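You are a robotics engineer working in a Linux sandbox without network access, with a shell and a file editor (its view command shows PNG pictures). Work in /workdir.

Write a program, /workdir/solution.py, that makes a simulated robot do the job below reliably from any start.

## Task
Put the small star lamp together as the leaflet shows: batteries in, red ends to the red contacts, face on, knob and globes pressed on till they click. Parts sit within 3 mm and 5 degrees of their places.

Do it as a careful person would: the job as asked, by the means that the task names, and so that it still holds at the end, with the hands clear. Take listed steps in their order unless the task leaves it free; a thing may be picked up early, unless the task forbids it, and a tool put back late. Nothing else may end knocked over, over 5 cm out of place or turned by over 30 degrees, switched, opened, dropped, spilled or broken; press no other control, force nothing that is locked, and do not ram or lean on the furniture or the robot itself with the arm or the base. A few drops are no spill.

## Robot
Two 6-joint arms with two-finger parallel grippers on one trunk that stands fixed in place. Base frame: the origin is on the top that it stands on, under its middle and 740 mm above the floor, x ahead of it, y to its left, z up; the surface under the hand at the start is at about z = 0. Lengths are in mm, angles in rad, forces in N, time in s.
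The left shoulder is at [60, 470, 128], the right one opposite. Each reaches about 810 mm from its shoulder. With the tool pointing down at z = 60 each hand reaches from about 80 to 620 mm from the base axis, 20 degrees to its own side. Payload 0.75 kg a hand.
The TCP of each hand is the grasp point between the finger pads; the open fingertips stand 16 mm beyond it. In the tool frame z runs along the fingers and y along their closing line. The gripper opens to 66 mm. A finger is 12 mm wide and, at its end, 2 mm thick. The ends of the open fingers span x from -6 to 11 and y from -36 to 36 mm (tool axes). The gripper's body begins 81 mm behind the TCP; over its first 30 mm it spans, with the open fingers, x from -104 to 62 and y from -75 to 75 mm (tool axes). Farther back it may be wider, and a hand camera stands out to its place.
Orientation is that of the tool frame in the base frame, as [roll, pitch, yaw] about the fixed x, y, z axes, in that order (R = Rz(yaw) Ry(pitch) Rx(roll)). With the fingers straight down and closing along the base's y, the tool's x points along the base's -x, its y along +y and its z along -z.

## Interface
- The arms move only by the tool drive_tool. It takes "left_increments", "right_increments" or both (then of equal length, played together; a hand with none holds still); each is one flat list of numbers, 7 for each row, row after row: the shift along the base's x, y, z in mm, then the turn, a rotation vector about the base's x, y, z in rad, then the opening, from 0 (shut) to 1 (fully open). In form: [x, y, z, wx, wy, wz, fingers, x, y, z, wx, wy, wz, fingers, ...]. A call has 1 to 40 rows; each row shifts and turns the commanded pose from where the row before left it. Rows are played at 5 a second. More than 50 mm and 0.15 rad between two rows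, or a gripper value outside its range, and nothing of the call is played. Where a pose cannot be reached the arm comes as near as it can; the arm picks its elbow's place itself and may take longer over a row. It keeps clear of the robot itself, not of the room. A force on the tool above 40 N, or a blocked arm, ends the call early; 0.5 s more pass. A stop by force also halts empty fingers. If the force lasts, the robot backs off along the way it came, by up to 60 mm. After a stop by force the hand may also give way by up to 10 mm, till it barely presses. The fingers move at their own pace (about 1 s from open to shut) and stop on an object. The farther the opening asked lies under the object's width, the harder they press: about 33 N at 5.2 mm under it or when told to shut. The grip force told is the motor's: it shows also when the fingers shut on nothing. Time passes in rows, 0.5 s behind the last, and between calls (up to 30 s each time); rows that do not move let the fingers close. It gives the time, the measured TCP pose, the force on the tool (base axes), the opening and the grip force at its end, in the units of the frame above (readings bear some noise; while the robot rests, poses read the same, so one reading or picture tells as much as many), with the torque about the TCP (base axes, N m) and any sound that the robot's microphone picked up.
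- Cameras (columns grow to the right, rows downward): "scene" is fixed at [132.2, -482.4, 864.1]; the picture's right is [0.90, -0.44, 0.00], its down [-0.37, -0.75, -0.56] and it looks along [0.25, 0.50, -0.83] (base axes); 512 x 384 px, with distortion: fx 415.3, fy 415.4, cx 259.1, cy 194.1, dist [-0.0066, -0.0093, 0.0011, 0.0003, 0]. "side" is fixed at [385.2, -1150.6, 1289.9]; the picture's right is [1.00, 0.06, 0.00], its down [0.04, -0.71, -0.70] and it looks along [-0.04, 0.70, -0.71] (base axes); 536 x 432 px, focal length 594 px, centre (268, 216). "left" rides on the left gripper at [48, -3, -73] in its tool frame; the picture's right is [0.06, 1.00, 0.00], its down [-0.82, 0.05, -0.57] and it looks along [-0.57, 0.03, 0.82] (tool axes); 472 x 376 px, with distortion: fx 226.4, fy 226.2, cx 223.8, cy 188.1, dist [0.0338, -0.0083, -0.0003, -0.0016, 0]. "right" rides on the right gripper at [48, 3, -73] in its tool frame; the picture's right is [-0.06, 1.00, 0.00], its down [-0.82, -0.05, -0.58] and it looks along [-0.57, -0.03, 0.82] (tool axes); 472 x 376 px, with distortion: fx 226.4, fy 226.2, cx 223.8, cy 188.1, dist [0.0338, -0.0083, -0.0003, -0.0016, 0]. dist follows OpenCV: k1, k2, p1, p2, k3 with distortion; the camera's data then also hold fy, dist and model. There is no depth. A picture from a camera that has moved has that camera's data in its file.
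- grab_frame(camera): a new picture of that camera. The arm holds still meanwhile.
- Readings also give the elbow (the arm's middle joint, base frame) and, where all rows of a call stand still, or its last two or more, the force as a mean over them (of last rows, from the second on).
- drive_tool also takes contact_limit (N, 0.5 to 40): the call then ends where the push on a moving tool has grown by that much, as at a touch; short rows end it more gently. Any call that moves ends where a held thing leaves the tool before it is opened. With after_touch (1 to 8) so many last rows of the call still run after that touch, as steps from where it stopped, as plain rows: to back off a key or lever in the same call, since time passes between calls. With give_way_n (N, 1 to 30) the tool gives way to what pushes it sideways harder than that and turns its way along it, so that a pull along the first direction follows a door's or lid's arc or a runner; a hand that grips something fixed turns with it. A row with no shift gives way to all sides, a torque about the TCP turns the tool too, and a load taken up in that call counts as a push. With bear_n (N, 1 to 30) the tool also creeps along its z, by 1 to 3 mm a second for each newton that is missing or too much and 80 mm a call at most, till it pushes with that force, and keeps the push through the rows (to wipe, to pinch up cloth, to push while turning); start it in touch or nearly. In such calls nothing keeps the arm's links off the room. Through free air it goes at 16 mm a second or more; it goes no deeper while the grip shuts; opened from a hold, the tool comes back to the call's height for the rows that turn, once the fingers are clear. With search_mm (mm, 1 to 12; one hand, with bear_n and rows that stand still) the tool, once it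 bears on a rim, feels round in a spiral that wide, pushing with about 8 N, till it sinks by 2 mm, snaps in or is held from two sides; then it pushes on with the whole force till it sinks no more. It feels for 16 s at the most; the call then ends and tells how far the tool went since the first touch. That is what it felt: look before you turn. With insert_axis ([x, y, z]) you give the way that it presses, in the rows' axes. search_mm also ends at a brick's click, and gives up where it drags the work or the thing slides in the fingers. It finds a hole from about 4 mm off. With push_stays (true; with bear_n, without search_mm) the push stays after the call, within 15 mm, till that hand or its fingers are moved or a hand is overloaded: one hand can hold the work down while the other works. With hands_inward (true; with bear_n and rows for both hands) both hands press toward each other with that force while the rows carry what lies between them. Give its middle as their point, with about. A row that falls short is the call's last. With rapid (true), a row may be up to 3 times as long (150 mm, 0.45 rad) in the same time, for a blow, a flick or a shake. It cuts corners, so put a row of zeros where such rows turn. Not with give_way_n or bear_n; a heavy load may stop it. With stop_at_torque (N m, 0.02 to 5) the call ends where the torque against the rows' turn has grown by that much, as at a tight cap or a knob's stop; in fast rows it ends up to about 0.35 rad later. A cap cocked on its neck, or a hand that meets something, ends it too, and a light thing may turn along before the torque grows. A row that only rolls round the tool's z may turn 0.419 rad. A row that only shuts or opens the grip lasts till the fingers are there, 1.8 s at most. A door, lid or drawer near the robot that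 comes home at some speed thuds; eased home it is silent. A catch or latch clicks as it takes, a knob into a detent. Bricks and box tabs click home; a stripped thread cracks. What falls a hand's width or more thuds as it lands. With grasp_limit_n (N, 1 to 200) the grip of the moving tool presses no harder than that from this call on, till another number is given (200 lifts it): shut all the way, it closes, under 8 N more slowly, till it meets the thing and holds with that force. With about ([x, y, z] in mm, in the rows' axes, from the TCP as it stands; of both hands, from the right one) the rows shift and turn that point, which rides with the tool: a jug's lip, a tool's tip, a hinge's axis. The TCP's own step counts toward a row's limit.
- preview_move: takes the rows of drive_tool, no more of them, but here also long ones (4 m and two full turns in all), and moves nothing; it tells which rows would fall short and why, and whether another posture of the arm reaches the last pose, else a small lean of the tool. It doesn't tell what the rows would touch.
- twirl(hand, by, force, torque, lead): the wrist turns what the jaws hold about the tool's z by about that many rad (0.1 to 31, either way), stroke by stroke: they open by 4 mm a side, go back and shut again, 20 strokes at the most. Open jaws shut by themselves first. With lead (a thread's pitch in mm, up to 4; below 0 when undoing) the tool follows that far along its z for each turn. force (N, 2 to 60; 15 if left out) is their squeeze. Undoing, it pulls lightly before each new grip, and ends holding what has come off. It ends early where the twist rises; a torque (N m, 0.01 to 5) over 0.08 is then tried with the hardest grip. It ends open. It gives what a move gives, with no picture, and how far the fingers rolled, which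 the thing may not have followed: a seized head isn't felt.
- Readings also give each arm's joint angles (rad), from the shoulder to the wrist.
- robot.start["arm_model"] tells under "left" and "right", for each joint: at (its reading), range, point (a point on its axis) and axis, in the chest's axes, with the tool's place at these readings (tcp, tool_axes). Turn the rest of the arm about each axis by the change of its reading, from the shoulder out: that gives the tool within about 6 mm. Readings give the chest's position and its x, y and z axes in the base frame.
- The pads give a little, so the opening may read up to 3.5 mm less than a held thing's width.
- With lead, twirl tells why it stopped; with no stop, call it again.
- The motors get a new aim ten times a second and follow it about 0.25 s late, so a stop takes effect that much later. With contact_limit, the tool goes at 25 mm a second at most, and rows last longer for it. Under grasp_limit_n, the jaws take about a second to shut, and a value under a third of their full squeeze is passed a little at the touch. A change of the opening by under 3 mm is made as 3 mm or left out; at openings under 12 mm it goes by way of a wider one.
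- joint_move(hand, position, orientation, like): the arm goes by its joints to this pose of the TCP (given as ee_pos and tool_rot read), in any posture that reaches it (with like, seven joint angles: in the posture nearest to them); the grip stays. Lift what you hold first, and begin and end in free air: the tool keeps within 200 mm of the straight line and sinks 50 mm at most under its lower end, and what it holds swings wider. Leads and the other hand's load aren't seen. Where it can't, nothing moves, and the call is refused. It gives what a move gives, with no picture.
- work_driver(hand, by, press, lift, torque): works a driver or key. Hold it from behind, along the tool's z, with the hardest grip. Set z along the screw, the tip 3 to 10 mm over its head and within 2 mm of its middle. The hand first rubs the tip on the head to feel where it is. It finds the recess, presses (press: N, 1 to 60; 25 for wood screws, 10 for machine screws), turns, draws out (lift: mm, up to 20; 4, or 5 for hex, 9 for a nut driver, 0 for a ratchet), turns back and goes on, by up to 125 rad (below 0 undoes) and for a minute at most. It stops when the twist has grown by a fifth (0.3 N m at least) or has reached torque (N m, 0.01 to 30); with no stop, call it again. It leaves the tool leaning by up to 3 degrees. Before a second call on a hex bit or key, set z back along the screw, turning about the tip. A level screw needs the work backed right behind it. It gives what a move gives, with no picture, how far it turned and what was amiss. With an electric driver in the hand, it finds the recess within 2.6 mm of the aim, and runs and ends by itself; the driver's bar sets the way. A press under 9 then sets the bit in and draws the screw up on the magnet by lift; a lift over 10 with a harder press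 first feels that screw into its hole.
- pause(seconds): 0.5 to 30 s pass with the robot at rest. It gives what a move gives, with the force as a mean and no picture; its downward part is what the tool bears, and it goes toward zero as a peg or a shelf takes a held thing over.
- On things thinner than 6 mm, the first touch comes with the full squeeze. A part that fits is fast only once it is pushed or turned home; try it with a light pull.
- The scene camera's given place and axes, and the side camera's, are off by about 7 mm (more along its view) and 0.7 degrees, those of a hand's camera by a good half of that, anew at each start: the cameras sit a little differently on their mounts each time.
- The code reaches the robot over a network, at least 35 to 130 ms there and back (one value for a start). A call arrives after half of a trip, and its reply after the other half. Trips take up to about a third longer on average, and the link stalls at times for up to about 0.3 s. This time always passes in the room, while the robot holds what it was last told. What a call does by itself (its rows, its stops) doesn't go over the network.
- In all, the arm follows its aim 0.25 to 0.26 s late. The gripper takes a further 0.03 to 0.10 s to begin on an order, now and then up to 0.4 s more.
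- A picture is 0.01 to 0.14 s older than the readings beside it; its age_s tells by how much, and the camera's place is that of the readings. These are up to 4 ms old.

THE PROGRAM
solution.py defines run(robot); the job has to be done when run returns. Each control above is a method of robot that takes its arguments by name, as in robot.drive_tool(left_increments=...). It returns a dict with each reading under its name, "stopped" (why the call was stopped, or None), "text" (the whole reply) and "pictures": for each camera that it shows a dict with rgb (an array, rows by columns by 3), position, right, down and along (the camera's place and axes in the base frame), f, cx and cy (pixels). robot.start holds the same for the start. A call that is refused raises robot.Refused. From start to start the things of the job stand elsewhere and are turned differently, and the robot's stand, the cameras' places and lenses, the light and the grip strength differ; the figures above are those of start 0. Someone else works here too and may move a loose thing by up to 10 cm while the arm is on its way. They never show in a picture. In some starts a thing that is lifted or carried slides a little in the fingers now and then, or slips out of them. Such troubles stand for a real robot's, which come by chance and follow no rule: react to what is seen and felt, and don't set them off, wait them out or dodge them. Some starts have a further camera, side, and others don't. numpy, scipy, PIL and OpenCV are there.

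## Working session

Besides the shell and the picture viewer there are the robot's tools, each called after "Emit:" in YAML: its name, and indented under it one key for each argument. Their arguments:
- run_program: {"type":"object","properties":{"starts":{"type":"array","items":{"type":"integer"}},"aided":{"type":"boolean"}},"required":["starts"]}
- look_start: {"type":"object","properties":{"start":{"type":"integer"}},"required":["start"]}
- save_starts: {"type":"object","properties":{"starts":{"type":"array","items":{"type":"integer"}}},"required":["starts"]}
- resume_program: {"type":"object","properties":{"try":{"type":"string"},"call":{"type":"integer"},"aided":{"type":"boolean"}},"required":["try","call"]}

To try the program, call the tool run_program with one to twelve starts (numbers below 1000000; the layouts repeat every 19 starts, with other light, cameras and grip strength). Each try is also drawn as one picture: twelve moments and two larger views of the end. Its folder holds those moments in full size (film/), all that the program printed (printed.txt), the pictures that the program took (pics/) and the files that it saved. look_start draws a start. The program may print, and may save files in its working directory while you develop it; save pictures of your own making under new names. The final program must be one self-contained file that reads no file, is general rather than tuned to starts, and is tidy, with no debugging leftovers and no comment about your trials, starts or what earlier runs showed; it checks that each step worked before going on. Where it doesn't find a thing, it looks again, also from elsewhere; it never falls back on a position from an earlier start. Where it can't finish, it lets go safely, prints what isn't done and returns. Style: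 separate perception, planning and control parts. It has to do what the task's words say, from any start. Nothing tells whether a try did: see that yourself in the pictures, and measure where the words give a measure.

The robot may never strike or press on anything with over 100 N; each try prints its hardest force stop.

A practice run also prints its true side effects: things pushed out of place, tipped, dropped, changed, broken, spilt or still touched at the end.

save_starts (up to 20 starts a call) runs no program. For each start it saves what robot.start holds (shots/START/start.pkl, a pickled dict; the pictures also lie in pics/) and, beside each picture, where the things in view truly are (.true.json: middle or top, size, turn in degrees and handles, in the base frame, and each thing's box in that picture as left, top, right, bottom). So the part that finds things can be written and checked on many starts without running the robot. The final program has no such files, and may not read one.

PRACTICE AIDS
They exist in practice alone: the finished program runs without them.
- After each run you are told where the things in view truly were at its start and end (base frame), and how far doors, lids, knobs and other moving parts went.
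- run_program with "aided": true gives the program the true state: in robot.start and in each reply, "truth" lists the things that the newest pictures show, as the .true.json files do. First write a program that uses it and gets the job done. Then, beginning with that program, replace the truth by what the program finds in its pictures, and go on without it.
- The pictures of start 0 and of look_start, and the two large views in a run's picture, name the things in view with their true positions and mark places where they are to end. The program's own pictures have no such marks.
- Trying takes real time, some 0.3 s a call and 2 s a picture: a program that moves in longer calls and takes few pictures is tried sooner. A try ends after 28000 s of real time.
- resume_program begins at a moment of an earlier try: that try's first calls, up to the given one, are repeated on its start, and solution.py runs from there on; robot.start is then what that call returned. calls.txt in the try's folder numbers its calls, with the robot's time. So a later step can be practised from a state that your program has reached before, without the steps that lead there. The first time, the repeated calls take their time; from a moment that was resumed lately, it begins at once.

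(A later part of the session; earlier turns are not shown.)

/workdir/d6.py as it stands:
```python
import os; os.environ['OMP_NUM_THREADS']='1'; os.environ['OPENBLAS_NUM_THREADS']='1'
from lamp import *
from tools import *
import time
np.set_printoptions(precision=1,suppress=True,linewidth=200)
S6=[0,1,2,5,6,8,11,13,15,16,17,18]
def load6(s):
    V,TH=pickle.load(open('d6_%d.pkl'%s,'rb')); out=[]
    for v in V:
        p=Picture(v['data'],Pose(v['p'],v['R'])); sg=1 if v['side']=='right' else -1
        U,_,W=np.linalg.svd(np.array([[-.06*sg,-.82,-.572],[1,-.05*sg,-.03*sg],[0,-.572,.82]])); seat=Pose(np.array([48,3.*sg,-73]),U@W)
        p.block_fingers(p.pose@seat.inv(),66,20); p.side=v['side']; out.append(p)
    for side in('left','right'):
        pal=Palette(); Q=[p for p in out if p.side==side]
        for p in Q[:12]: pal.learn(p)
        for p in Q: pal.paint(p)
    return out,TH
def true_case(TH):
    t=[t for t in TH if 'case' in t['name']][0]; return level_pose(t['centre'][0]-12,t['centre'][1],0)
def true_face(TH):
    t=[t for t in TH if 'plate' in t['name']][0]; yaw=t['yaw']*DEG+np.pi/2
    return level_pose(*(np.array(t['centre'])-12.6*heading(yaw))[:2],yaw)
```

Emit:
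run_program:
  starts: [1,2,3,5,7,8]

```text
start 1: the program ran to its end; ended at 1062 s after 714 calls; force stops 0; side effects: none; picture: runs/017_start1/film.png
truly, at the start (base frame, mm): star face plate middle [318.0, 358.0, 10.0], turned 164.0 degrees; battery middle [576.0, -203.0, 7.0], turned -178.0 degrees; battery middle [359.0, -174.0, 7.0], turned -121.0 degrees; lamp globe middle [202.0, -109.0, 13.0], turned 17.0 degrees; lamp globe middle [301.0, -175.0, 13.0], turned -85.0 degrees; lamp globe middle [142.0, -120.0, 13.0], turned -149.0 degrees; lamp globe middle [132.0, -274.0, 13.0], turned -8.0 degrees; lamp globe middle [104.0, -216.0, 13.0], turned 167.0 degrees; lamp globe middle [566.0, -152.0, 13.0], turned -173.0 degrees; dimmer knob middle [326.0, -97.0, 7.0], turned 127.0 degrees; star lamp case middle [315.0, 70.0, 29.0], turned -90.0 degrees; cinnamon tin middle [308.0, -285.0, 43.0], turned -124.0 degrees; cloves tin middle [228.0, -285.0, 43.0], turned -56.0 degrees; poppy seeds tin middle [388.0, -285.0, 43.0], turned -107.0 degrees; mace tin middle [308.0, -365.0, 43.0], turned -90.0 degrees; leaflet middle [628.0, 129.0, 133.0], turned -90.0 degrees
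truly, at the end (base frame, mm): star face plate middle [313.0, 62.0, 40.0], turned -88.0 degrees; battery middle [280.0, 61.0, 17.0], turned -89.0 degrees; battery middle [322.0, 63.0, 17.0], turned -89.0 degrees; lamp globe middle [301.0, 62.0, 68.0], turned -9.0 degrees; lamp globe middle [241.0, 15.0, 68.0], turned -133.0 degrees; lamp globe middle [238.0, 104.0, 68.0], turned -134.0 degrees; lamp globe middle [377.0, 65.0, 68.0], turned -130.0 degrees; lamp globe middle [327.0, -9.0, 68.0], turned -90.0 degrees; lamp globe middle [322.0, 135.0, 68.0], turned -146.0 degrees; dimmer knob middle [258.0, 60.0, 45.0], turned 145.0 degrees; mace tin middle [308.0, -365.0, 43.0], turned -90.0 degrees; thyme tin middle [388.0, -365.0, 43.0], turned -73.0 degrees; paprika tin middle [228.0, -365.0, 43.0], turned -107.0 degrees; short divider middle [395.0, -514.0, 27.0], turned -90.0 degrees; salt mill head middle [323.0, 555.0, 20.0], turned 90.0 degrees; cinnamon tin middle [308.0, -285.0, 43.0], turned -124.0 degrees
714 the lamp is together
calls 714 pics 168 cpu 108 real 694 MB 414

start 2: the program ran to its end; ended at 1678 s after 849 calls; force stops 0; side effects: none; picture: runs/017_start2/film.png
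truly, at the start (base frame, mm): star face plate middle [348.0, 253.0, 10.0], turned -54.0 degrees; battery middle [555.0, -253.0, 7.0], turned -38.0 degrees; battery middle [306.0, -208.0, 7.0], turned -144.0 degrees; lamp globe middle [272.0, -309.0, 13.0], turned -47.0 degrees; lamp globe middle [148.0, -227.0, 13.0], turned -96.0 degrees; lamp globe middle [89.0, -174.0, 13.0], turned -97.0 degrees; lamp globe middle [202.0, -277.0, 13.0], turned -101.0 degrees; lamp globe middle [528.0, -363.0, 13.0], turned 135.0 degrees; lamp globe middle [326.0, -279.0, 17.0], turned 116.0 degrees; dimmer knob middle [491.0, -188.0, 7.0], turned -62.0 degrees; pepper mill barrel middle [358.0, 540.0, 46.0], turned 90.0 degrees; poppy seeds tin middle [388.0, -385.0, 43.0], turned -107.0 degrees; cinnamon tin middle [308.0, -385.0, 43.0], turned -124.0 degrees; thyme tin middle [388.0, -465.0, 43.0], turned -73.0 degrees; mace tin middle [308.0, -465.0, 43.0], turned -90.0 degrees; salt mill head middle [323.0, 455.0, 20.0], turned 90.0 degrees
truly, at the end (base frame, mm): star face plate middle [314.0, -33.0, 40.0], turned -90.0 degrees; battery middle [281.0, -34.0, 17.0], turned -90.0 degrees; battery middle [323.0, -34.0, 17.0], turned -90.0 degrees; lamp globe middle [272.0, -309.0, 13.0], turned -47.0 degrees; lamp globe middle [253.0, -210.0, 17.0], turned 104.0 degrees; lamp globe middle [241.0, 11.0, 68.0], turned 103.0 degrees; lamp globe middle [44.0, -242.0, 17.0], turned 114.0 degrees; lamp globe middle [302.0, -34.0, 68.0], turned -105.0 degrees; lamp globe middle [326.0, -106.0, 68.0], turned 102.0 degrees; dimmer knob middle [259.0, -34.0, 45.0], turned 135.0 degrees; mace tin middle [308.0, -465.0, 43.0], turned -90.0 degrees; cinnamon tin middle [308.0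, -385.0, 43.0], turned -124.0 degrees; thyme tin middle [388.0, -465.0, 43.0], turned -73.0 degrees; poppy seeds tin middle [388.0, -385.0, 43.0], turned -107.0 degrees; salt mill head middle [323.0, 455.0, 20.0], turned 90.0 degrees; paprika tin middle [228.0, -465.0, 43.0], turned -107.0 degrees
276 a globe doesn't lie as it did
293 a globe doesn't lie as it did
306 a globe doesn't lie as it did
319 a globe doesn't lie as it did
330 a globe doesn't lie as it did
345 a globe doesn't lie as it did
362 a globe doesn't lie as it did
377 a globe doesn't lie as it did
392 a globe doesn't lie as it did
405 a globe doesn't lie as it did
419 a globe doesn't lie as it did
432 a globe doesn't lie as it did
447 a globe doesn't lie as it did
462 a globe doesn't lie as it did
474 a globe doesn't lie as it did
484 a globe doesn't lie as it did
496 a globe doesn't lie as it did
509 a globe doesn't lie as it did
524 a globe doesn't lie as it did
588 a globe doesn't lie as it did
625 a globe doesn't lie as it did
640 a globe doesn't lie as it did
655 a globe doesn't lie as it did
670 a globe doesn't lie as it did
683 a globe doesn't lie as it did
694 a globe doesn't lie as it did
706 a globe doesn't lie as it did
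717 a globe doesn't lie as it did
748 a globe doesn't lie as it did
761 a globe doesn't lie as it did
849 not done: globe, globe, globe
calls 849 pics 267 cpu 254 real 1007 MB 416

start 3: the program ran to its end; ended at 1793 s after 1018 calls; force stops 0; side effects: none; picture: runs/017_start3/film.png
truly, at the start (base frame, mm): star face plate middle [377.0, 347.0, 10.0], turned 92.0 degrees; battery middle [521.0, -112.0, 7.0], turned -48.0 degrees; battery middle [241.0, -149.0, 7.0], turned -33.0 degrees; lamp globe middle [95.0, -84.0, 13.0], turned 153.0 degrees; lamp globe middle [116.0, -155.0, 13.0], turned -123.0 degrees; lamp globe middle [315.0, -105.0, 13.0], turned 74.0 degrees; lamp globe middle [116.0, -241.0, 13.0], turned 162.0 degrees; lamp globe middle [312.0, -217.0, 13.0], turned 134.0 degrees; lamp globe middle [519.0, -186.0, 13.0], turned 24.0 degrees; dimmer knob middle [335.0, -152.0, 7.0], turned -5.0 degrees; star lamp case middle [315.0, 70.0, 29.0], turned -90.0 degrees; cinnamon tin middle [308.0, -285.0, 43.0], turned -124.0 degrees; cloves tin middle [228.0, -285.0, 43.0], turned -56.0 degrees; poppy seeds tin middle [388.0, -285.0, 43.0], turned -107.0 degrees; mace tin middle [308.0, -365.0, 43.0], turned -90.0 degrees; paprika tin middle [228.0, -365.0, 43.0], turned -107.0 degrees
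truly, at the end (base frame, mm): star face plate middle [314.0, 67.0, 40.0], turned -89.0 degrees; battery middle [322.0, 68.0, 18.0], turned -89.0 degrees; battery middle [280.0, 67.0, 17.0], turned -88.0 degrees; lamp globe middle [95.0, -84.0, 13.0], turned 153.0 degrees; lamp globe middle [106.0, 148.0, 13.0], turned -104.0 degrees; lamp globe middle [326.0, -4.0, 68.0], turned -153.0 degrees; lamp globe middle [240.0, 22.0, 68.0], turned 89.0 degrees; lamp globe middle [301.0, 68.0, 68.0], turned 154.0 degrees; lamp globe middle [239.0, 111.0, 68.0], turned 73.0 degrees; dimmer knob middle [258.0, 67.0, 45.0], turned -169.0 degrees; mace tin middle [308.0, -365.0, 43.0], turned -90.0 degrees; thyme tin middle [388.0, -365.0, 43.0], turned -73.0 degrees; paprika tin middle [228.0, -365.0, 43.0], turned -107.0 degrees; short divider middle [395.0, -514.0, 27.0], turned -90.0 degrees; short divider middle [433.0, -514.0, 27.0], turned -90.0 degrees; cinnamon tin middle [308.0, -285.0, 43.0], turned -124.0 degrees
144 a battery doesn't lie as it did
544 a globe doesn't lie as it did
584 a globe doesn't lie as it did
604 a globe doesn't lie as it did
621 a globe doesn't lie as it did
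637 a globe doesn't lie as it did
651 a globe doesn't lie as it did
667 a globe doesn't lie as it did
686 a globe doesn't lie as it did
707 a globe doesn't lie as it did
722 a globe doesn't lie as it did
739 a globe doesn't lie as it did
756 a globe doesn't lie as it did
774 a globe doesn't lie as it did
791 a globe doesn't lie as it did
810 a globe doesn't lie as it did
826 a globe doesn't lie as it did
843 a globe doesn't lie as it did
860 a globe doesn't lie as it did
878 a globe doesn't lie as it did
896 a globe doesn't lie as it did
914 a globe doesn't lie as it did
929 a globe doesn't lie as it did
946 a globe doesn't lie as it did
962 a globe doesn't lie as it did
979 a globe doesn't lie as it did
998 a globe doesn't lie as it did
1014 a globe doesn't lie as it did
1018 not done: globe, globe
calls 1018 pics 299 cpu 248 real 1086 MB 416

start 5: the program ran to its end; ended at 1063 s after 695 calls; force stops 0; side effects: none; picture: runs/017_start5/film.png
truly, at the start (base frame, mm): star face plate middle [287.0, 348.0, 10.0], turned -94.0 degrees; battery middle [109.0, -89.0, 7.0], turned -57.0 degrees; battery middle [503.0, -143.0, 7.0], turned 82.0 degrees; lamp globe middle [221.0, -147.0, 13.0], turned -168.0 degrees; lamp globe middle [141.0, -146.0, 13.0], turned 84.0 degrees; lamp globe middle [5.0, -108.0, 13.0], turned -58.0 degrees; lamp globe middle [278.0, -195.0, 13.0], turned 84.0 degrees; lamp globe middle [332.0, -96.0, 13.0], turned 42.0 degrees; lamp globe middle [538.0, -224.0, 13.0], turned -28.0 degrees; dimmer knob middle [476.0, -265.0, 7.0], turned -167.0 degrees; poppy seeds tin middle [388.0, -285.0, 43.0], turned -107.0 degrees; cinnamon tin middle [308.0, -285.0, 43.0], turned -124.0 degrees; star lamp case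 middle [315.0, 70.0, 29.0], turned -90.0 degrees; battery card middle [426.0, -155.0, 6.0], turned -90.0 degrees; cloves tin middle [228.0, -285.0, 43.0], turned -56.0 degrees; thyme tin middle [388.0, -365.0, 43.0], turned -73.0 degrees
truly, at the end (base frame, mm): star face plate middle [315.0, 68.0, 40.0], turned -89.0 degrees; battery middle [323.0, 68.0, 17.0], turned -90.0 degrees; battery middle [281.0, 68.0, 18.0], turned -89.0 degrees; lamp globe middle [240.0, 112.0, 68.0], turned -119.0 degrees; lamp globe middle [241.0, 22.0, 68.0], turned 120.0 degrees; lamp globe middle [325.0, 140.0, 68.0], turned -119.0 degrees; lamp globe middle [378.0, 68.0, 68.0], turned -48.0 degrees; lamp globe middle [326.0, -4.0, 68.0], turned 106.0 degrees; lamp globe middle [302.0, 68.0, 68.0], turned -148.0 degrees; dimmer knob middle [259.0, 67.0, 45.0], turned 29.0 degrees; mace tin middle [308.0, -365.0, 43.0], turned -90.0 degrees; thyme tin middle [388.0, -365.0, 43.0], turned -73.0 degrees; paprika tin middle [228.0, -365.0, 43.0], turned -107.0 degrees; short divider middle [395.0, -514.0, 27.0], turned -90.0 degrees; cinnamon tin middle [308.0, -285.0, 43.0], turned -124.0 degrees; salt mill head middle [323.0, 555.0, 20.0], turned 90.0 degrees
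630 a globe doesn't lie as it did
695 the lamp is together
calls 695 pics 162 cpu 111 real 676 MB 414

start 7: the program ran to its end; ended at 1501 s after 956 calls; force stops 0; side effects: none; picture: runs/017_start7/film.png
truly, at the start (base frame, mm): star face plate middle [262.0, 252.0, 10.0], turned -60.0 degrees; battery middle [221.0, -297.0, 7.0], turned -140.0 degrees; battery middle [493.0, -217.0, 7.0], turned -28.0 degrees; lamp globe middle [241.0, -227.0, 13.0], turned -152.0 degrees; lamp globe middle [339.0, -319.0, 13.0], turned -94.0 degrees; lamp globe middle [87.0, -170.0, 13.0], turned -31.0 degrees; lamp globe middle [6.0, -269.0, 13.0], turned -166.0 degrees; lamp globe middle [120.0, -233.0, 13.0], turned -17.0 degrees; lamp globe middle [323.0, -185.0, 13.0], turned -70.0 degrees; dimmer knob middle [509.0, -294.0, 7.0], turned 157.0 degrees; star lamp case middle [315.0, -30.0, 29.0], turned -90.0 degrees; poppy seeds tin middle [388.0, -385.0, 43.0], turned -107.0 degrees; cinnamon tin middle [308.0, -385.0, 43.0], turned -124.0 degrees; thyme tin middle [388.0, -465.0, 43.0], turned -73.0 degrees; cloves tin middle [228.0, -385.0, 43.0], turned -56.0 degrees; mace tin middle [308.0, -465.0, 43.0], turned -90.0 degrees
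truly, at the end (base frame, mm): star face plate middle [311.0, -38.0, 40.0], turned -87.0 degrees; battery middle [278.0, -40.0, 17.0], turned -88.0 degrees; battery middle [320.0, -38.0, 17.0], turned -88.0 degrees; lamp globe middle [326.0, -110.0, 68.0], turned 96.0 degrees; lamp globe middle [375.0, -35.0, 68.0], turned -118.0 degrees; lamp globe middle [239.0, -86.0, 68.0], turned 146.0 degrees; lamp globe middle [299.0, -39.0, 68.0], turned -130.0 degrees; lamp globe middle [235.0, 3.0, 68.0], turned -27.0 degrees; lamp globe middle [319.0, 35.0, 69.0], turned 29.0 degrees; dimmer knob middle [256.0, -41.0, 45.0], turned -155.0 degrees; mace tin middle [308.0, -465.0, 43.0], turned -90.0 degrees; cinnamon tin middle [308.0, -385.0, 43.0], turned -124.0 degrees; thyme tin middle [388.0, -465.0, 43.0], turned -73.0 degrees; poppy seeds tin middle [388.0, -385.0, 43.0], turned -107.0 degrees; salt mill head middle [323.0, 455.0, 20.0], turned 90.0 degrees; pepper mill barrel middle [358.0, 540.0, 46.0], turned 90.0 degrees
403 a globe wouldn't go on
477 a globe doesn't lie as it did
489 a globe doesn't lie as it did
500 a globe doesn't lie as it did
642 a globe doesn't lie as it did
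744 the fingers missed a globe
749 a globe doesn't lie as it did
762 a globe doesn't lie as it did
889 a globe didn't click
953 no globe was found that can be taken
953 no globe was found that can be taken
953 no globe was found that can be taken
953 no globe was found that can be taken
953 no globe was found that can be taken
953 no globe was found that can be taken
953 no globe was found that can be taken
953 no globe was found that can be taken
953 no globe was found that can be taken
953 no globe was found that can be taken
953 no globe was found that can be taken
953 no globe was found that can be taken
953 no globe was found that can be taken
953 no globe was found that can be taken
953 no globe was found that can be taken
956 not done: globe
calls 956 pics 229 cpu 153 real 957 MB 415

start 8: the program ran to its end; ended at 1533 s after 859 calls; force stops 0; side effects: none; picture: runs/017_start8/film.png
truly, at the start (base frame, mm): star face plate middle [202.0, 265.0, 10.0], turned -9.0 degrees; battery middle [522.0, -311.0, 7.0], turned 61.0 degrees; battery middle [365.0, -253.0, 11.0], turned 75.0 degrees; lamp globe middle [113.0, -193.0, 13.0], turned 73.0 degrees; lamp globe middle [288.0, -224.0, 13.0], turned 34.0 degrees; lamp globe middle [38.0, -274.0, 13.0], turned -49.0 degrees; lamp globe middle [212.0, -256.0, 13.0], turned 89.0 degrees; lamp globe middle [161.0, -261.0, 13.0], turned -28.0 degrees; lamp globe middle [460.0, -360.0, 13.0], turned 12.0 degrees; dimmer knob middle [386.0, -198.0, 7.0], turned 113.0 degrees; poppy seeds tin middle [388.0, -385.0, 43.0], turned -107.0 degrees; pepper mill barrel middle [358.0, 540.0, 46.0], turned 90.0 degrees; cinnamon tin middle [308.0, -385.0, 43.0], turned -124.0 degrees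; thyme tin middle [388.0, -465.0, 43.0], turned -73.0 degrees; mace tin middle [308.0, -465.0, 43.0], turned -90.0 degrees; salt mill head middle [323.0, 455.0, 20.0], turned 90.0 degrees
truly, at the end (base frame, mm): star face plate middle [314.0, -33.0, 40.0], turned -89.0 degrees; battery middle [280.0, -34.0, 17.0], turned -90.0 degrees; battery middle [322.0, -34.0, 17.0], turned -89.0 degrees; lamp globe middle [239.0, 10.0, 68.0], turned -119.0 degrees; lamp globe middle [377.0, -33.0, 68.0], turned 106.0 degrees; lamp globe middle [240.0, -80.0, 68.0], turned -149.0 degrees; lamp globe middle [301.0, -34.0, 68.0], turned -133.0 degrees; lamp globe middle [326.0, -106.0, 68.0], turned 108.0 degrees; lamp globe middle [73.0, -85.0, 13.0], turned -28.0 degrees; dimmer knob middle [258.0, -35.0, 45.0], turned 117.0 degrees; mace tin middle [308.0, -465.0, 43.0], turned -90.0 degrees; cinnamon tin middle [308.0, -385.0, 43.0], turned -124.0 degrees; thyme tin middle [388.0, -465.0, 43.0], turned -73.0 degrees; poppy seeds tin middle [388.0, -385.0, 43.0], turned -107.0 degrees; salt mill head middle [323.0, 455.0, 20.0], turned 90.0 degrees; paprika tin middle [228.0, -465.0, 43.0], turned -107.0 degrees
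146 the fingers missed a battery
363 a globe doesn't lie as it did
514 a globe doesn't lie as it did
526 a globe doesn't lie as it did
538 a globe doesn't lie as it did
549 a globe doesn't lie as it did
559 a globe doesn't lie as it did
571 a globe doesn't lie as it did
582 a globe doesn't lie as it did
594 a globe doesn't lie as it did
606 a globe doesn't lie as it did
617 a globe doesn't lie as it did
630 a globe doesn't lie as it did
643 a globe doesn't lie as it did
656 a globe doesn't lie as it did
667 a globe doesn't lie as it did
678 a globe doesn't lie as it did
689 a globe doesn't lie as it did
701 a globe doesn't lie as it did
714 a globe doesn't lie as it did
726 a globe doesn't lie as it did
738 a globe doesn't lie as it did
750 a globe doesn't lie as it did
761 a globe doesn't lie as it did
771 a globe doesn't lie as it did
859 not done: globe
calls 859 pics 245 cpu 188 real 930 MB 416
```

```bash
cd /workdir && ls && wc -l src/*.py && cat devrun.py && cat rv.py
```

```text
__pycache__
a1.py
a2.py
a3.py
a4.py
a5.py
a6.py
build.py
d6.py
d6_0.pkl
d6_1.pkl
d6_11.pkl
d6_13.pkl
d6_15.pkl
d6_16.pkl
d6_17.pkl
d6_18.pkl
d6_2.pkl
d6_5.pkl
d6_6.pkl
d6_8.pkl
dev.py
devrun.py
job_0.pkl
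job_1.pkl
job_12.pkl
job_16.pkl
job_5.pkl
job_7.pkl
job_9.pkl
lamp.py
layouts.txt
mk.py
o1.txt
o2.txt
old
pics
runs
rv.py
s1.py
s2.py
s3.py
s4.py
s5.py
s6.py
s7.py
s8.py
shots
solution.py
src
stage.py
start0
sub.py
tools.py
v
x_settle.py
   190 src/a_base.py
   228 src/b_shapes.py
   163 src/c_vision.py
    96 src/d_calibration.py
   375 src/e_find.py
   181 src/f_scene.py
   338 src/g_plan.py
   172 src/i_arm.py
   391 src/j_job.py
  2134 total
"""dev wrapper: traces the job and keeps what is needed to look at it afterwards"""
import os; os.environ['OMP_NUM_THREADS']='1'; os.environ['OPENBLAS_NUM_THREADS']='1'
import sys,pickle,time,traceback,resource,builtins,shutil,importlib.util
import numpy as np
np.set_printoptions(precision=1,suppress=True,linewidth=200)
shutil.copy('/workdir/lamp.py','lamp.py'); sys.path.insert(0,os.getcwd())
import lamp
from lamp import *
class Rec:
    def __init__(s,robot): s._r=robot; s.start=robot.start; s.Refused=robot.Refused; s.n=0; s.log=[]; s.last=None
    def __getattr__(s,n):
        f=getattr(s._r,n)
        def g(**kw):
            r=f(**kw); s.n+=1; s.last=r; s.log.append((s.n,n,kw,{k:v for k,v in r.items() if k!='pictures'}))
            if r.get('stopped') or r.get('heard') or (n=='preview_move' and 'every row' not in r['text']): T('  !',n,r.get('stopped'),r.get('heard'),r['text'][:300] if n=='preview_move' else '')
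            return r
        return g
R=None; F=None; LOOKS=[]
def T(*a): print(R.n,*a,file=F,flush=True)
def ang(R_): return '%d/%d'%(bearing(-R_[:,0])/DEG,lean(R_)/DEG)
def pp(p): return '%s(%d,%d,%.1f %s%.2f)'%(p.kind[0],*p.pose.p,'L ' if p.lying else '',p.score) if p else 'None'
def hook(owner,name,before=None,after=None):
    f=getattr(owner,name)
    def g(*a,**k):
        if before: before(*a,**k)
        r=f(*a,**k)
        if after: after(r,*a,**k)
        return r
    setattr(owner,name,g)
def dump_job(job,name):
    keep=[(a.robot,a.last_picture,a.reply) for a in job.arms]
    for a in job.arms: a.robot=None; a.last_picture=None; a.reply={k:v for k,v in a.reply.items() if k!='pictures'}
    import gzip; pickle.dump(job,gzip.open(name,'wb',1))
    for a,k in zip(job.arms,keep): a.robot,a.last_picture,a.reply=k
def play(robot,stop=None):
    global R,F
    R=Rec(robot); F=open('trace.txt','w'); t0=time.time()
    def say(*a): T('>>',*a); builtins.print(R.n,*a)
    lamp.print=say
    hook(Arm,'look',after=lambda r,a:LOOKS.append(dict(n=R.n,side=a.side,p=r.pose.p,R=r.pose.R,q=r.joints,tool=(a.pose.p,a.pose.R),width=a.width,margin=a.mask_margin,data={k:v for k,v in r.data.items() if k!='rgb'})))
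    hook(lamp,'sight_case',after=lambda r,*a:T('  sight %.2f'%(r.share if r else 0)))
    hook(Job,'calibrate',after=lambda r,j:T('calibrated',j.scene.case.p,[(len(a.calibration.sightings),float(np.sqrt((a.calibration.misses(a.calibration.terms,j.scene.case)**2).mean(1)).max().round(1))) for a in j.arms]))
    def surveyed(r,j,c,rad,*a):
        T('survey',c,rad,*map(pp,j.scene.parts)); dump_job(j,'survey%d.pkl.gz'%j.surveys)
        if stop=='survey': raise SystemExit
    hook(Job,'survey',after=surveyed)
    hook(Job,'make',before=lambda j,m:T('MOVE',pp(m.part),m.grip.arm.side,ang(m.grip.tool.R),'o%d c%.1f'%(m.grip.opening,m.grip.cost),'-> SEAT' if m.seat else '-> put',m.goal.p,ang((m.goal@m.grip.held.inv()).R),'c%.1f'%m.cost))
    hook(lamp,'track',after=lambda r,p,pic:T('  track',pp(r),r.pose.p-p.pose.p if r else ''))
    m0=lamp.measure
    def measure(part,pics,*a):
        r=m0(part,pics,*a)
        if sys._getframe(1).f_code.co_name in('pick','seat_battery','inspect','check_seats'): T('  measure',pp(r),r.pose.p-part.pose.p)
        return r
    lamp.measure=measure
    hook(lamp,'in_hand',after=lambda r,pic,tool,kind,held,loose:T('  hand','loose' if loose else 'tight',r[0].p,r[0].p-held.p,held.step_to(r[0])[3:]/DEG,'%.2f'%r[1]))
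    a0=lamp.align
    def align(pics,shape,pose,*a,**k):
        r=a0(pics,shape,pose,*a,**k)
        if sys._getframe(2).f_code.co_name=='follow_lamp': T('  lamp',r.pose.p-pose.p,'%.1f %.2f %d'%(wrap(r.pose.yaw-pose.yaw)/DEG,r.share,r.count))
        return r
    lamp.align=align
    hook(Arm,'settle',after=lambda r,a,P,**k:T('  settle',P.step_to(a.pose)[:3],(P.step_to(a.pose)[3:]/DEG)))
    hook(Arm,'set_fingers',after=lambda r,a,o:T('  fingers',o,a.width) if o==0 else None)
    hook(Arm,'press',after=lambda r,a,h,t:T('  press above %.1f'%r,a.snapped))
    hook(Planner,'route',after=lambda r,pl,a,*x:T('  route',a.side,None if r is None else len(r)) if r is None or len(r)>2 else None)
    job=Job(R)
    try: job.run()
    except SystemExit: pass
    except Exception: say(traceback.format_exc()[-1500:])
    finally:
        pickle.dump(dict(log=R.log,looks=LOOKS),open('log.pkl','wb')); dump_job(job,'end.pkl.gz')
        u=resource.getrusage(resource.RUSAGE_SELF); builtins.print('calls',R.n,'pics',len(LOOKS),'cpu %d'%u.ru_utime,'real %d'%(time.time()-t0),'MB',u.ru_maxrss//1024)
"""look at a run"""
from d6 import *
import gzip,re
def folder(run): return sorted(glob.glob('/workdir/runs/%s*'%run))[0] if not run.startswith('/') else run
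def rlog(run): return pickle.load(open(folder(run)+'/log.pkl','rb'))
def looks(run):
    L=rlog(run)['looks']; fs=sorted([f for f in glob.glob(folder(run)+'/pics/*.png') if not os.path.basename(f).startswith('000')],key=lambda f:int(os.path.basename(f).split('_')[0]))
    fs=fs[len(fs)-len(L):]
    for l,f in zip(L,fs): l['file']=f
    return {l['n']:l for l in L}
def job_of(run,name='end'): return pickle.load(gzip.open(folder(run)+'/%s.pkl.gz'%name))
def pic(l,job=None):
    p=Picture(dict(l['data'],rgb=im(l['file'])),Pose(l['p'],l['R']),l['q']); p.tool=Pose(*l['tool']); p.n=l['n']; p.side=l['side']
    if job:
        a=[a for a in job.arms if a.side==l['side']][0]; p=a.placed(p); p.tool=a.calibration.tool(l['q'])
        p.block_fingers(p.tool,l['width'],4); a.palette.paint(p)
    return p
def show(run,ns,cols=3,scale=1,crop=None,out='v/a.png'):
    L=looks(run); ims=[]
    for n in ns:
        n=min(L,key=lambda k:abs(k-n)); a=im(L[n]['file'])
        if crop: a=a[crop[1]:crop[3],crop[0]:crop[2]]
        a=cv2.resize(np.ascontiguousarray(a),None,fx=scale,fy=scale,interpolation=cv2.INTER_CUBIC); cv2.putText(a,str(n),(3,14),0,0.5,(0,255,0),1); ims.append(a)
    save(out,grid(ims,cols))
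if __name__=='__main__':
    import sys; show(sys.argv[1],[int(x) for x in sys.argv[2:]])
def survey_pics(run,name='survey1'):
    job=job_of(run,name); L=looks(run); n=[int(l.split()[0]) for l in open(folder(run)+'/trace.txt') if ' survey ' in l][0]
    return job,[pic(l,job) for k,l in L.items() if k<=n]
def crops(P,c,r=30,count=4,size=200,shape=None,pose=None):
    out=[]
    for p in best_views(P,np.array(c,float),22,count):
        u=p.project(np.array(c,float)); k=r*p.focal[0]/np.linalg.norm(p.pose.p-c)*1.15; M=np.array([[size/2/k,0,size/2-u[0]*size/2/k],[0,size/2/k,size/2-u[1]*size/2/k]])
        a=cv2.warpAffine(p.rgb,M,(size,size),flags=cv2.INTER_CUBIC)
        if shape:
            for x in p.project(pose(shape(pose.inv()(p.pose.p))[0])): cv2.circle(a,tuple(np.int32(M@[*x,1])),1,(0,160,255),-1)
        out.append(a)
    return out
```

```bash
cd /workdir && cat src/j_job.py
```

```text
# ======================================================================
# Control: the job
# ======================================================================

@dataclass
class Load:
    """A part in a hand."""
    part: Part          # as it lay before
    grip: Grip
    held: Pose          # in the tool frame
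    seen: Pose          # the same as one picture tells it, with that picture's bias


class Job:
    ORDER = ("battery", "face", "knob", "globe")
    WORK_RADIUS = 450       # round the case; what lies farther off belongs to other work

    def __init__(self, robot):
        self.arms = [Arm(robot, side) for side in ("right", "left")]
        self.scene = Scene([arm.kin.shoulder for arm in self.arms])
        self.planner = Planner(self.scene, self.arms)
        self.load = None
        self.clues = []         # places and radii within which something has to be looked for
        self.lamp_lost = False
        self.surveys = 0

    # ---- getting about

    def go(self, arm, pose):
        load = (self.load.part, self.load.held) if self.load and self.load.grip.arm is arm else ()
        route = self.planner.route(arm, pose, *load)
        if route is None:
            raise Setback(f"the {arm.side} hand has no clear way")
        for q in route:
            arm.swing(q, 3 if q is route[-1] else 0)

    def park(self, arm):
        if np.linalg.norm(arm.pose.p - arm.parked.p) > 40:
            self.go(arm, arm.parked)

    def travel(self, arm, pose):
        for other in self.arms:
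            if other is not arm:
                self.park(other)
        self.go(arm, pose)

    def look_from(self, arm, pose):
        self.travel(arm, pose)
        return arm.look()

    # ---- getting to know the scene

    def seek_case(self):
        """Looks about until one hand sees the case; returns that arm."""
        for x, y, yaw in ((300, 60, 0), (270, -10, 45), (300, 130, -30), (190, 100, 30), (380, 200, 60), (300, 300, 0)):
            for arm in self.arms:
                side = np.sign(arm.kin.shoulder[1])
                picture = self.look_from(arm, Pose(np.array([x, side * y, 232]), tool_axes(-side * yaw * DEG, 5 * DEG)))
                fit = find_star("case", [picture], picture.pose.p, 300, rough=True)
                if fit:
                    arm.calibration.add_case(picture, fit)
                    self.scene.case = solve_calibrations([arm.calibration], fit.pose)
                    return arm
        raise Setback("the case wasn't found")

    def learn_from(self, arm, picture, calibrations):
        """Adds a view of the case to the calibrations; tells whether the case was found in it."""
        fit = sight_case(picture, self.scene.case)
        if fit:
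            arm.calibration.add_case(picture, fit)
            self.scene.case = solve_calibrations(calibrations, self.scene.case)
        return fit is not None

    def calibrate(self):
        """Learns from views of the case where each hand and camera truly is; returns those views."""
        scene, done, pictures = self.scene, [], {}
        for arm in self.arms:
            arm.calibration.sightings.clear()
        first = self.seek_case()
        scene.rebuild()
        for arm in sorted(self.arms, key=lambda arm: arm is not first):
            done.append(arm.calibration)
            pictures[arm], missed = [], []
            for pose in self.planner.views_of(arm, scene.case.p + 25 * Z, 9):
                pictures[arm].append(self.look_from(arm, pose))
                if not self.learn_from(arm, pictures[arm][-1], done):
                    missed.append(pictures[arm][-1])
            for picture in missed:
                self.learn_from(arm, arm.placed(picture), done)
            arm.calibration.add_fingers(pictures[arm])
            arm.calibration.weed(solve_calibrations(done, scene.case))
            if len(arm.calibration.sightings) < 7:
                raise Setback("the views of the case don't agree")
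            scene.case = solve_calibrations(done, scene.case)
            arm.mask_margin = 4
        pictures = [arm.placed(picture) for arm in pictures for picture in pictures[arm]]
        scene.seats = lamp_seats(pictures, scene.case)
        return pictures

    def survey(self, centre, radius, pictures=()):
        """Looks over the table round a point, and notes the lamp and the loose parts as they lie now."""
        scene, pictures = self.scene, list(pictures)
        for picture in pictures:
            scene.room.carve(picture)
        scene.rebuild()
        views = self.planner.survey_views(centre, radius, pictures, self.surveys)
        for arm in sorted(views, key=lambda arm: -np.linalg.norm(arm.pose.p - arm.parked.p)):
            for pose in views[arm]:
                pictures.append(self.look_from(arm, pose))
                scene.room.carve(pictures[-1])
        self.surveys += 1
        if self.lamp_lost:
            fit = find_star("lamp" if scene.closed else "case", pictures, centre, radius)
            if fit:
                scene.case, self.lamp_lost = level_pose(*fit.pose.p[:2], fit.pose.yaw), False
        scene.card = find_card(pictures, centre, radius) or scene.card
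        scene.note(scene.find_loose(pictures, centre, radius),
                   [part for part in scene.parts if apart(part.pose.p, centre) < radius - 15])
        scene.rebuild()

    def follow_lamp(self, pictures, least=0.42):
        """Corrects the lamp's place by close pictures, as it slides a little with each push."""
        scene = self.scene
        fit = max((align(pictures, scene.shape(), scene.case, [3, 3, 0.3, 0.002, 0.002, 0.02], reaches)
                   for reaches in ((4,), (12, 6))), key=lambda fit: fit.share)
        if fit.count > 40 and fit.share < least:
            self.lamp_lost = True
            raise Setback("the lamp isn't where it was")
        if fit.count > 40:
            scene.case = level_pose(*fit.pose.p[:2], fit.pose.yaw)

    def follow_load(self, picture):
        """Notes how the held part has slid in the fingers, if it has."""
        load = self.load
        seen, share = in_hand(picture, load.grip.arm.pose, load.part.kind, load.seen, loose=True)
        step = load.seen.step_to(seen)
        turned = np.linalg.norm(step[3:]) > (0.7 if load.part.kind == "face" else 4) * DEG
        if share > 0.35 and (turned or np.linalg.norm(step[:3]) > 0.8):
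            step[3:] *= turned
            load.held, load.seen = load.held.nudged(step), load.seen.nudged(step)

    # ---- taking and leaving parts

    def confirm(self, part, picture):
        """The part as the picture shows it, provided that it lies as noted."""
        seen = track(part, picture)
        axis = X if part.kind == "face" else KINDS[part.kind].axis
        if seen and apart(seen.pose.p, part.pose.p) < 7 and (seen.pose.R @ axis) @ (part.pose.R @ axis) > 0.96:
            return seen
        self.scene.parts.remove(part)
        self.clues.append((seen.pose.p, 60) if seen else (part.pose.p, 150))
        raise Setback(f"a {part.kind} doesn't lie as it did")

    def pick(self, part, grip):
        arm, tool = grip.arm, grip.tool
        arm.grip = grip.opening / FULL_OPENING
        seen = self.confirm(part, self.look_from(arm, tool.backed(FAR)))
        for back in (NEAR, 16, 0):
            tool, part.pose = seen.pose @ part.pose.inv() @ tool, seen.pose
            arm.slide(tool.backed(back))
            if back:
                picture = arm.look()
                seen = measure(part, [picture], (2, 2, 0.15), (8, 4))
                if seen.score < LEAST_SCORE:
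                    seen = self.confirm(part, picture)
        arm.settle(tool, along=0.7)
        arm.set_fingers(0)
        if abs(arm.width - grip.width) > 3:
            self.planner.shunned.append((tool, 4))
            arm.set_fingers(grip.opening)
            raise Setback(f"the fingers missed a {part.kind}")
        picture = arm.look()
        held = arm.pose.inv() @ tool @ grip.held
        held = held.shifted(-held.p[1] * Y)
        fitted, share = in_hand(picture, arm.pose, part.kind, held, loose=False)
        held = fitted if share > 0.5 else held
        self.load = Load(part, grip, held, in_hand(picture, arm.pose, part.kind, held, loose=True)[0])
        self.scene.parts.remove(part)
        arm.slide(arm.pose.shifted(LIFT * Z), hold=0)

    def aim_for(self, goal):
        """The tool's pose that brings the held part to a goal."""
        load = self.load
        return tool_for(load.part.kind, load.held, goal, goal.R @ load.grip.held.R.T)

    def let_go(self, opening, back=NEAR):
        arm = self.load.grip.arm
        self.load = None
        arm.set_fingers(opening)
        arm.slide(arm.pose.backed(back))

    def set_down(self, goal):
        part, grip = self.load.part, self.load.grip
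        self.follow_load(self.look_from(grip.arm, self.aim_for(goal).shifted(LIFT * Z)))
        tool = self.aim_for(goal)
        grip.arm.slide(tool.shifted(12 * Z))
        grip.arm.slide(tool.shifted(1.5 * Z), stride=5)
        grip.arm.settle(tool.shifted(1.0 * Z), across=3, along=0.7)
        left = grip.arm.pose @ self.load.held
        self.scene.parts.append(Part(part.kind, goal.shifted((left.p - goal.p) * [1, 1, 0])))
        self.let_go(grip.opening)

    # ---- putting parts into their seats

    def line_up(self, own, heights, offset):
        """Brings the held part over its seat, own in the case's frame; returns the tool's pose at home."""
        arm, kind = self.load.grip.arm, self.load.part.kind
        for height in heights:
            arm.slide(self.aim_for(self.scene.case @ own).shifted(height * Z))
            picture = arm.look()
            self.follow_load(picture)
            part = arm.pose @ self.load.held
            self.follow_lamp([without_load(picture, kind, part)])
            axis = KINDS[kind].axis
            if (self.load.held.R @ axis) @ (self.load.grip.held.R @ axis) < 0.96 or (
                    kind == "globe" and height == heights[0] and stray_brass(picture, part) > 0.5):
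                raise Setback(f"a {kind} has turned in the fingers")
        tool = self.aim_for(self.scene.case @ own).shifted(offset)
        hover = tool.shifted((KINDS[kind].entry + 4.5) * Z)
        arm.slide(hover)
        arm.settle(hover)
        return tool

    def press_on_top(self, arm, seat, axes):
        """Presses a part home with the fingertips; tells whether it clicked."""
        opening, top = {"battery": (24, BATTERY_RADIUS), "knob": (8, KNOB_HALF), "globe": (10, 13)}[seat.kind]
        tool = grip_pose(self.scene.case(seat.pose.p + top * Z), axes, 0)
        arm.set_fingers(opening)
        arm.slide(tool.shifted(13 * Z))
        arm.settle(tool.shifted(13 * Z))
        arm.slide(tool.shifted((7 if seat.kind == "battery" else 3) * Z), stride=4)
        arm.press(tool.p[2], 30)
        arm.slide(arm.pose.shifted(NEAR * Z))
        return arm.snapped

    def seat_battery(self, seat, tool):
        """Lays the battery on its holder's clips, lets go, and presses it in from above."""
        arm, rest = self.load.grip.arm, KINDS["battery"].entry
        arm.slide(tool.shifted((rest - 1) * Z), stride=3)
        arm.settle(tool.shifted((rest - 1) * Z), across=1.2, along=1.5, tries=2)
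        self.let_go(60, 30)
        expected = Part("battery", (self.scene.case @ seat.pose).shifted(rest * Z))
        seen = measure(expected, [arm.look()], (2, 2, 1.2), (8, 4))
        if seen.score < LEAST_SCORE or apart(seen.pose.p, expected.pose.p) > 5 or not (
                arm.snapped or self.press_on_top(arm, seat, tool.R)):
            self.clues.append((expected.pose.p, 130))
            raise Setback("a battery didn't go into its holder")
        return True

    def seat_face(self, seat, tool):
        arm = self.load.grip.arm
        for height in (21, 10, -2):
            arm.slide(tool.shifted(height * Z), stride=4)
            if arm.pose.p[2] > tool.p[2] + height + 5:
                break
        if arm.pose.p[2] < tool.p[2] + 12 and arm.pose.p[2] > tool.p[2] + 1.5:
            arm.press(tool.p[2], 15)
        if arm.pose.p[2] > tool.p[2] + 2:
            return False
        self.let_go(self.load.grip.opening, FAR)
        seat.filled = True
        self.follow_lamp([arm.look()])
        return True

    def seat_on_post(self, seat, tool):
        """Presses a knob or a globe on with the grip that it is held in."""
        arm = self.load.grip.arm
        arm.slide(tool.shifted(3 * Z), stride=2.5)
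        if arm.press(tool.p[2], 15) > 4.5 and not arm.snapped:
            return False
        self.let_go(self.load.grip.opening)
        if not (arm.snapped or self.press_on_top(arm, seat, tool.R)):
            self.clues.append((tool.p, 130))
            raise Setback(f"a {seat.kind} didn't click")
        return True

    def insert(self, seat, goal):
        arm, own = self.load.grip.arm, self.scene.case.inv() @ goal
        finish = {"battery": self.seat_battery, "face": self.seat_face}.get(seat.kind, self.seat_on_post)
        heights = [max(ARRIVAL, KINDS[seat.kind].entry + 30), KINDS[seat.kind].entry + 16]
        self.travel(arm, self.aim_for(goal).shifted(heights[0] * Z))
        for attempt, offset in enumerate((0 * X, 0 * X, X, -X, Y, -Y)):
            tool = self.line_up(own, heights[attempt > 0:], 2 * offset)
            arm.snapped = False
            if finish(seat, tool):
                seat.filled = True
                return
        self.planner.shunned.append((tool, 4))
        raise Setback(f"a {seat.kind} wouldn't go on")

    def inspect(self, arm, pose):
        """Looks at the case before the face, once in the hand, hides it."""
        self.follow_lamp([self.look_from(arm, pose.shifted(110 * Z))])

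    # ---- the whole

    def choose(self, kind):
        """The next move for a part of this kind, after looking for whatever is missing."""
        scene = self.scene
        if self.lamp_lost:
            self.survey(scene.case.p, 230)
        while self.clues:
            self.survey(*self.clues.pop())
        if not scene.loose(kind) or self.lamp_lost:
            self.survey(scene.case.p, self.WORK_RADIUS + 30 * min(self.surveys, 5))
        if self.lamp_lost:
            raise Setback("the lamp wasn't found")
        for part in self.planner.easiest(scene.loose(kind)):
            for _ in range(4):
                move = self.planner.next_move(part)
                if move is None:
                    break
                if self.is_playable(move):
                    return move
        raise Setback(f"no {kind} was found that can be taken")

    def is_playable(self, move):
        """Asks the robot about a move's poses; one that it can't take is shunned from now on."""
        arm = move.grip.arm
        for other in self.arms:
            if other is not arm:
                self.park(other)
        for tool in (move.grip.tool, move.goal @ move.grip.held.inv()):
            if not arm.can_reach([tool.backed(NEAR), tool]):
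                self.planner.shunned.append((tool, TOO_TIGHT))
                return False
        return True

    def make(self, move):
        if move.seat and move.part.kind == "face":
            self.inspect(move.grip.arm, move.goal @ move.grip.held.inv())
            move.goal = self.scene.case @ move.seat.pose
        self.pick(move.part, move.grip)
        if move.seat:
            self.insert(move.seat, move.goal)
        else:
            self.set_down(move.goal)

    def recover(self):
        """After a setback: puts back what a hand still holds, and draws the hands away from things."""
        load = self.load
        if load and abs(load.grip.arm.width - load.grip.width) < 4:
            try:
                load.grip.arm.slide(load.grip.arm.pose.shifted(30 * Z))
                self.set_down(load.part.pose)
                self.clues.append((load.part.pose.p, 60))
            except Setback as setback:
                print(setback)
        if self.load:
            self.clues.append((load.grip.arm.pose.p, 190))
            load.grip.arm.grip, self.load = load.grip.opening / FULL_OPENING, None
        for arm in self.arms:
            try:
                if arm.pose.p[2] < 90:
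                    arm.slide(arm.pose.backed(30))
            except Setback as setback:
                print(setback)

    def persist(self, step, is_done, tries):
        """Repeats a step, recovering from setbacks, until its end is reached or the tries are used up."""
        for _ in range(tries):
            if not is_done():
                try:
                    step()
                except Setback as setback:
                    print(setback)
                    self.recover()
        return is_done()

    def get_to_know(self):
        pictures = self.calibrate()
        self.survey(self.scene.case.p, self.WORK_RADIUS, pictures)

    def run(self):
        scene = self.scene
        if self.persist(self.get_to_know, lambda: self.surveys > 0, 4):
            for kind in self.ORDER:
                if not self.persist(lambda: self.make(self.choose(kind)), lambda: not scene.open_seats(kind),
                                    8 + 5 * len(scene.open_seats(kind))) and kind in ("battery", "face"):
                    break
        for arm in self.arms:
            self.persist(lambda: (arm.set_fingers(FULL_OPENING), self.park(arm)),
                         lambda: arm.grip == 1 and np.linalg.norm(arm.pose.p - arm.parked.p) <= 40, 3)
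        missing = [seat.kind for seat in scene.seats if not seat.filled] if scene.seats else self.ORDER
        print("not done: " + ", ".join(missing) if missing else "the lamp is together")


def run(robot):
    Job(robot).run()
```

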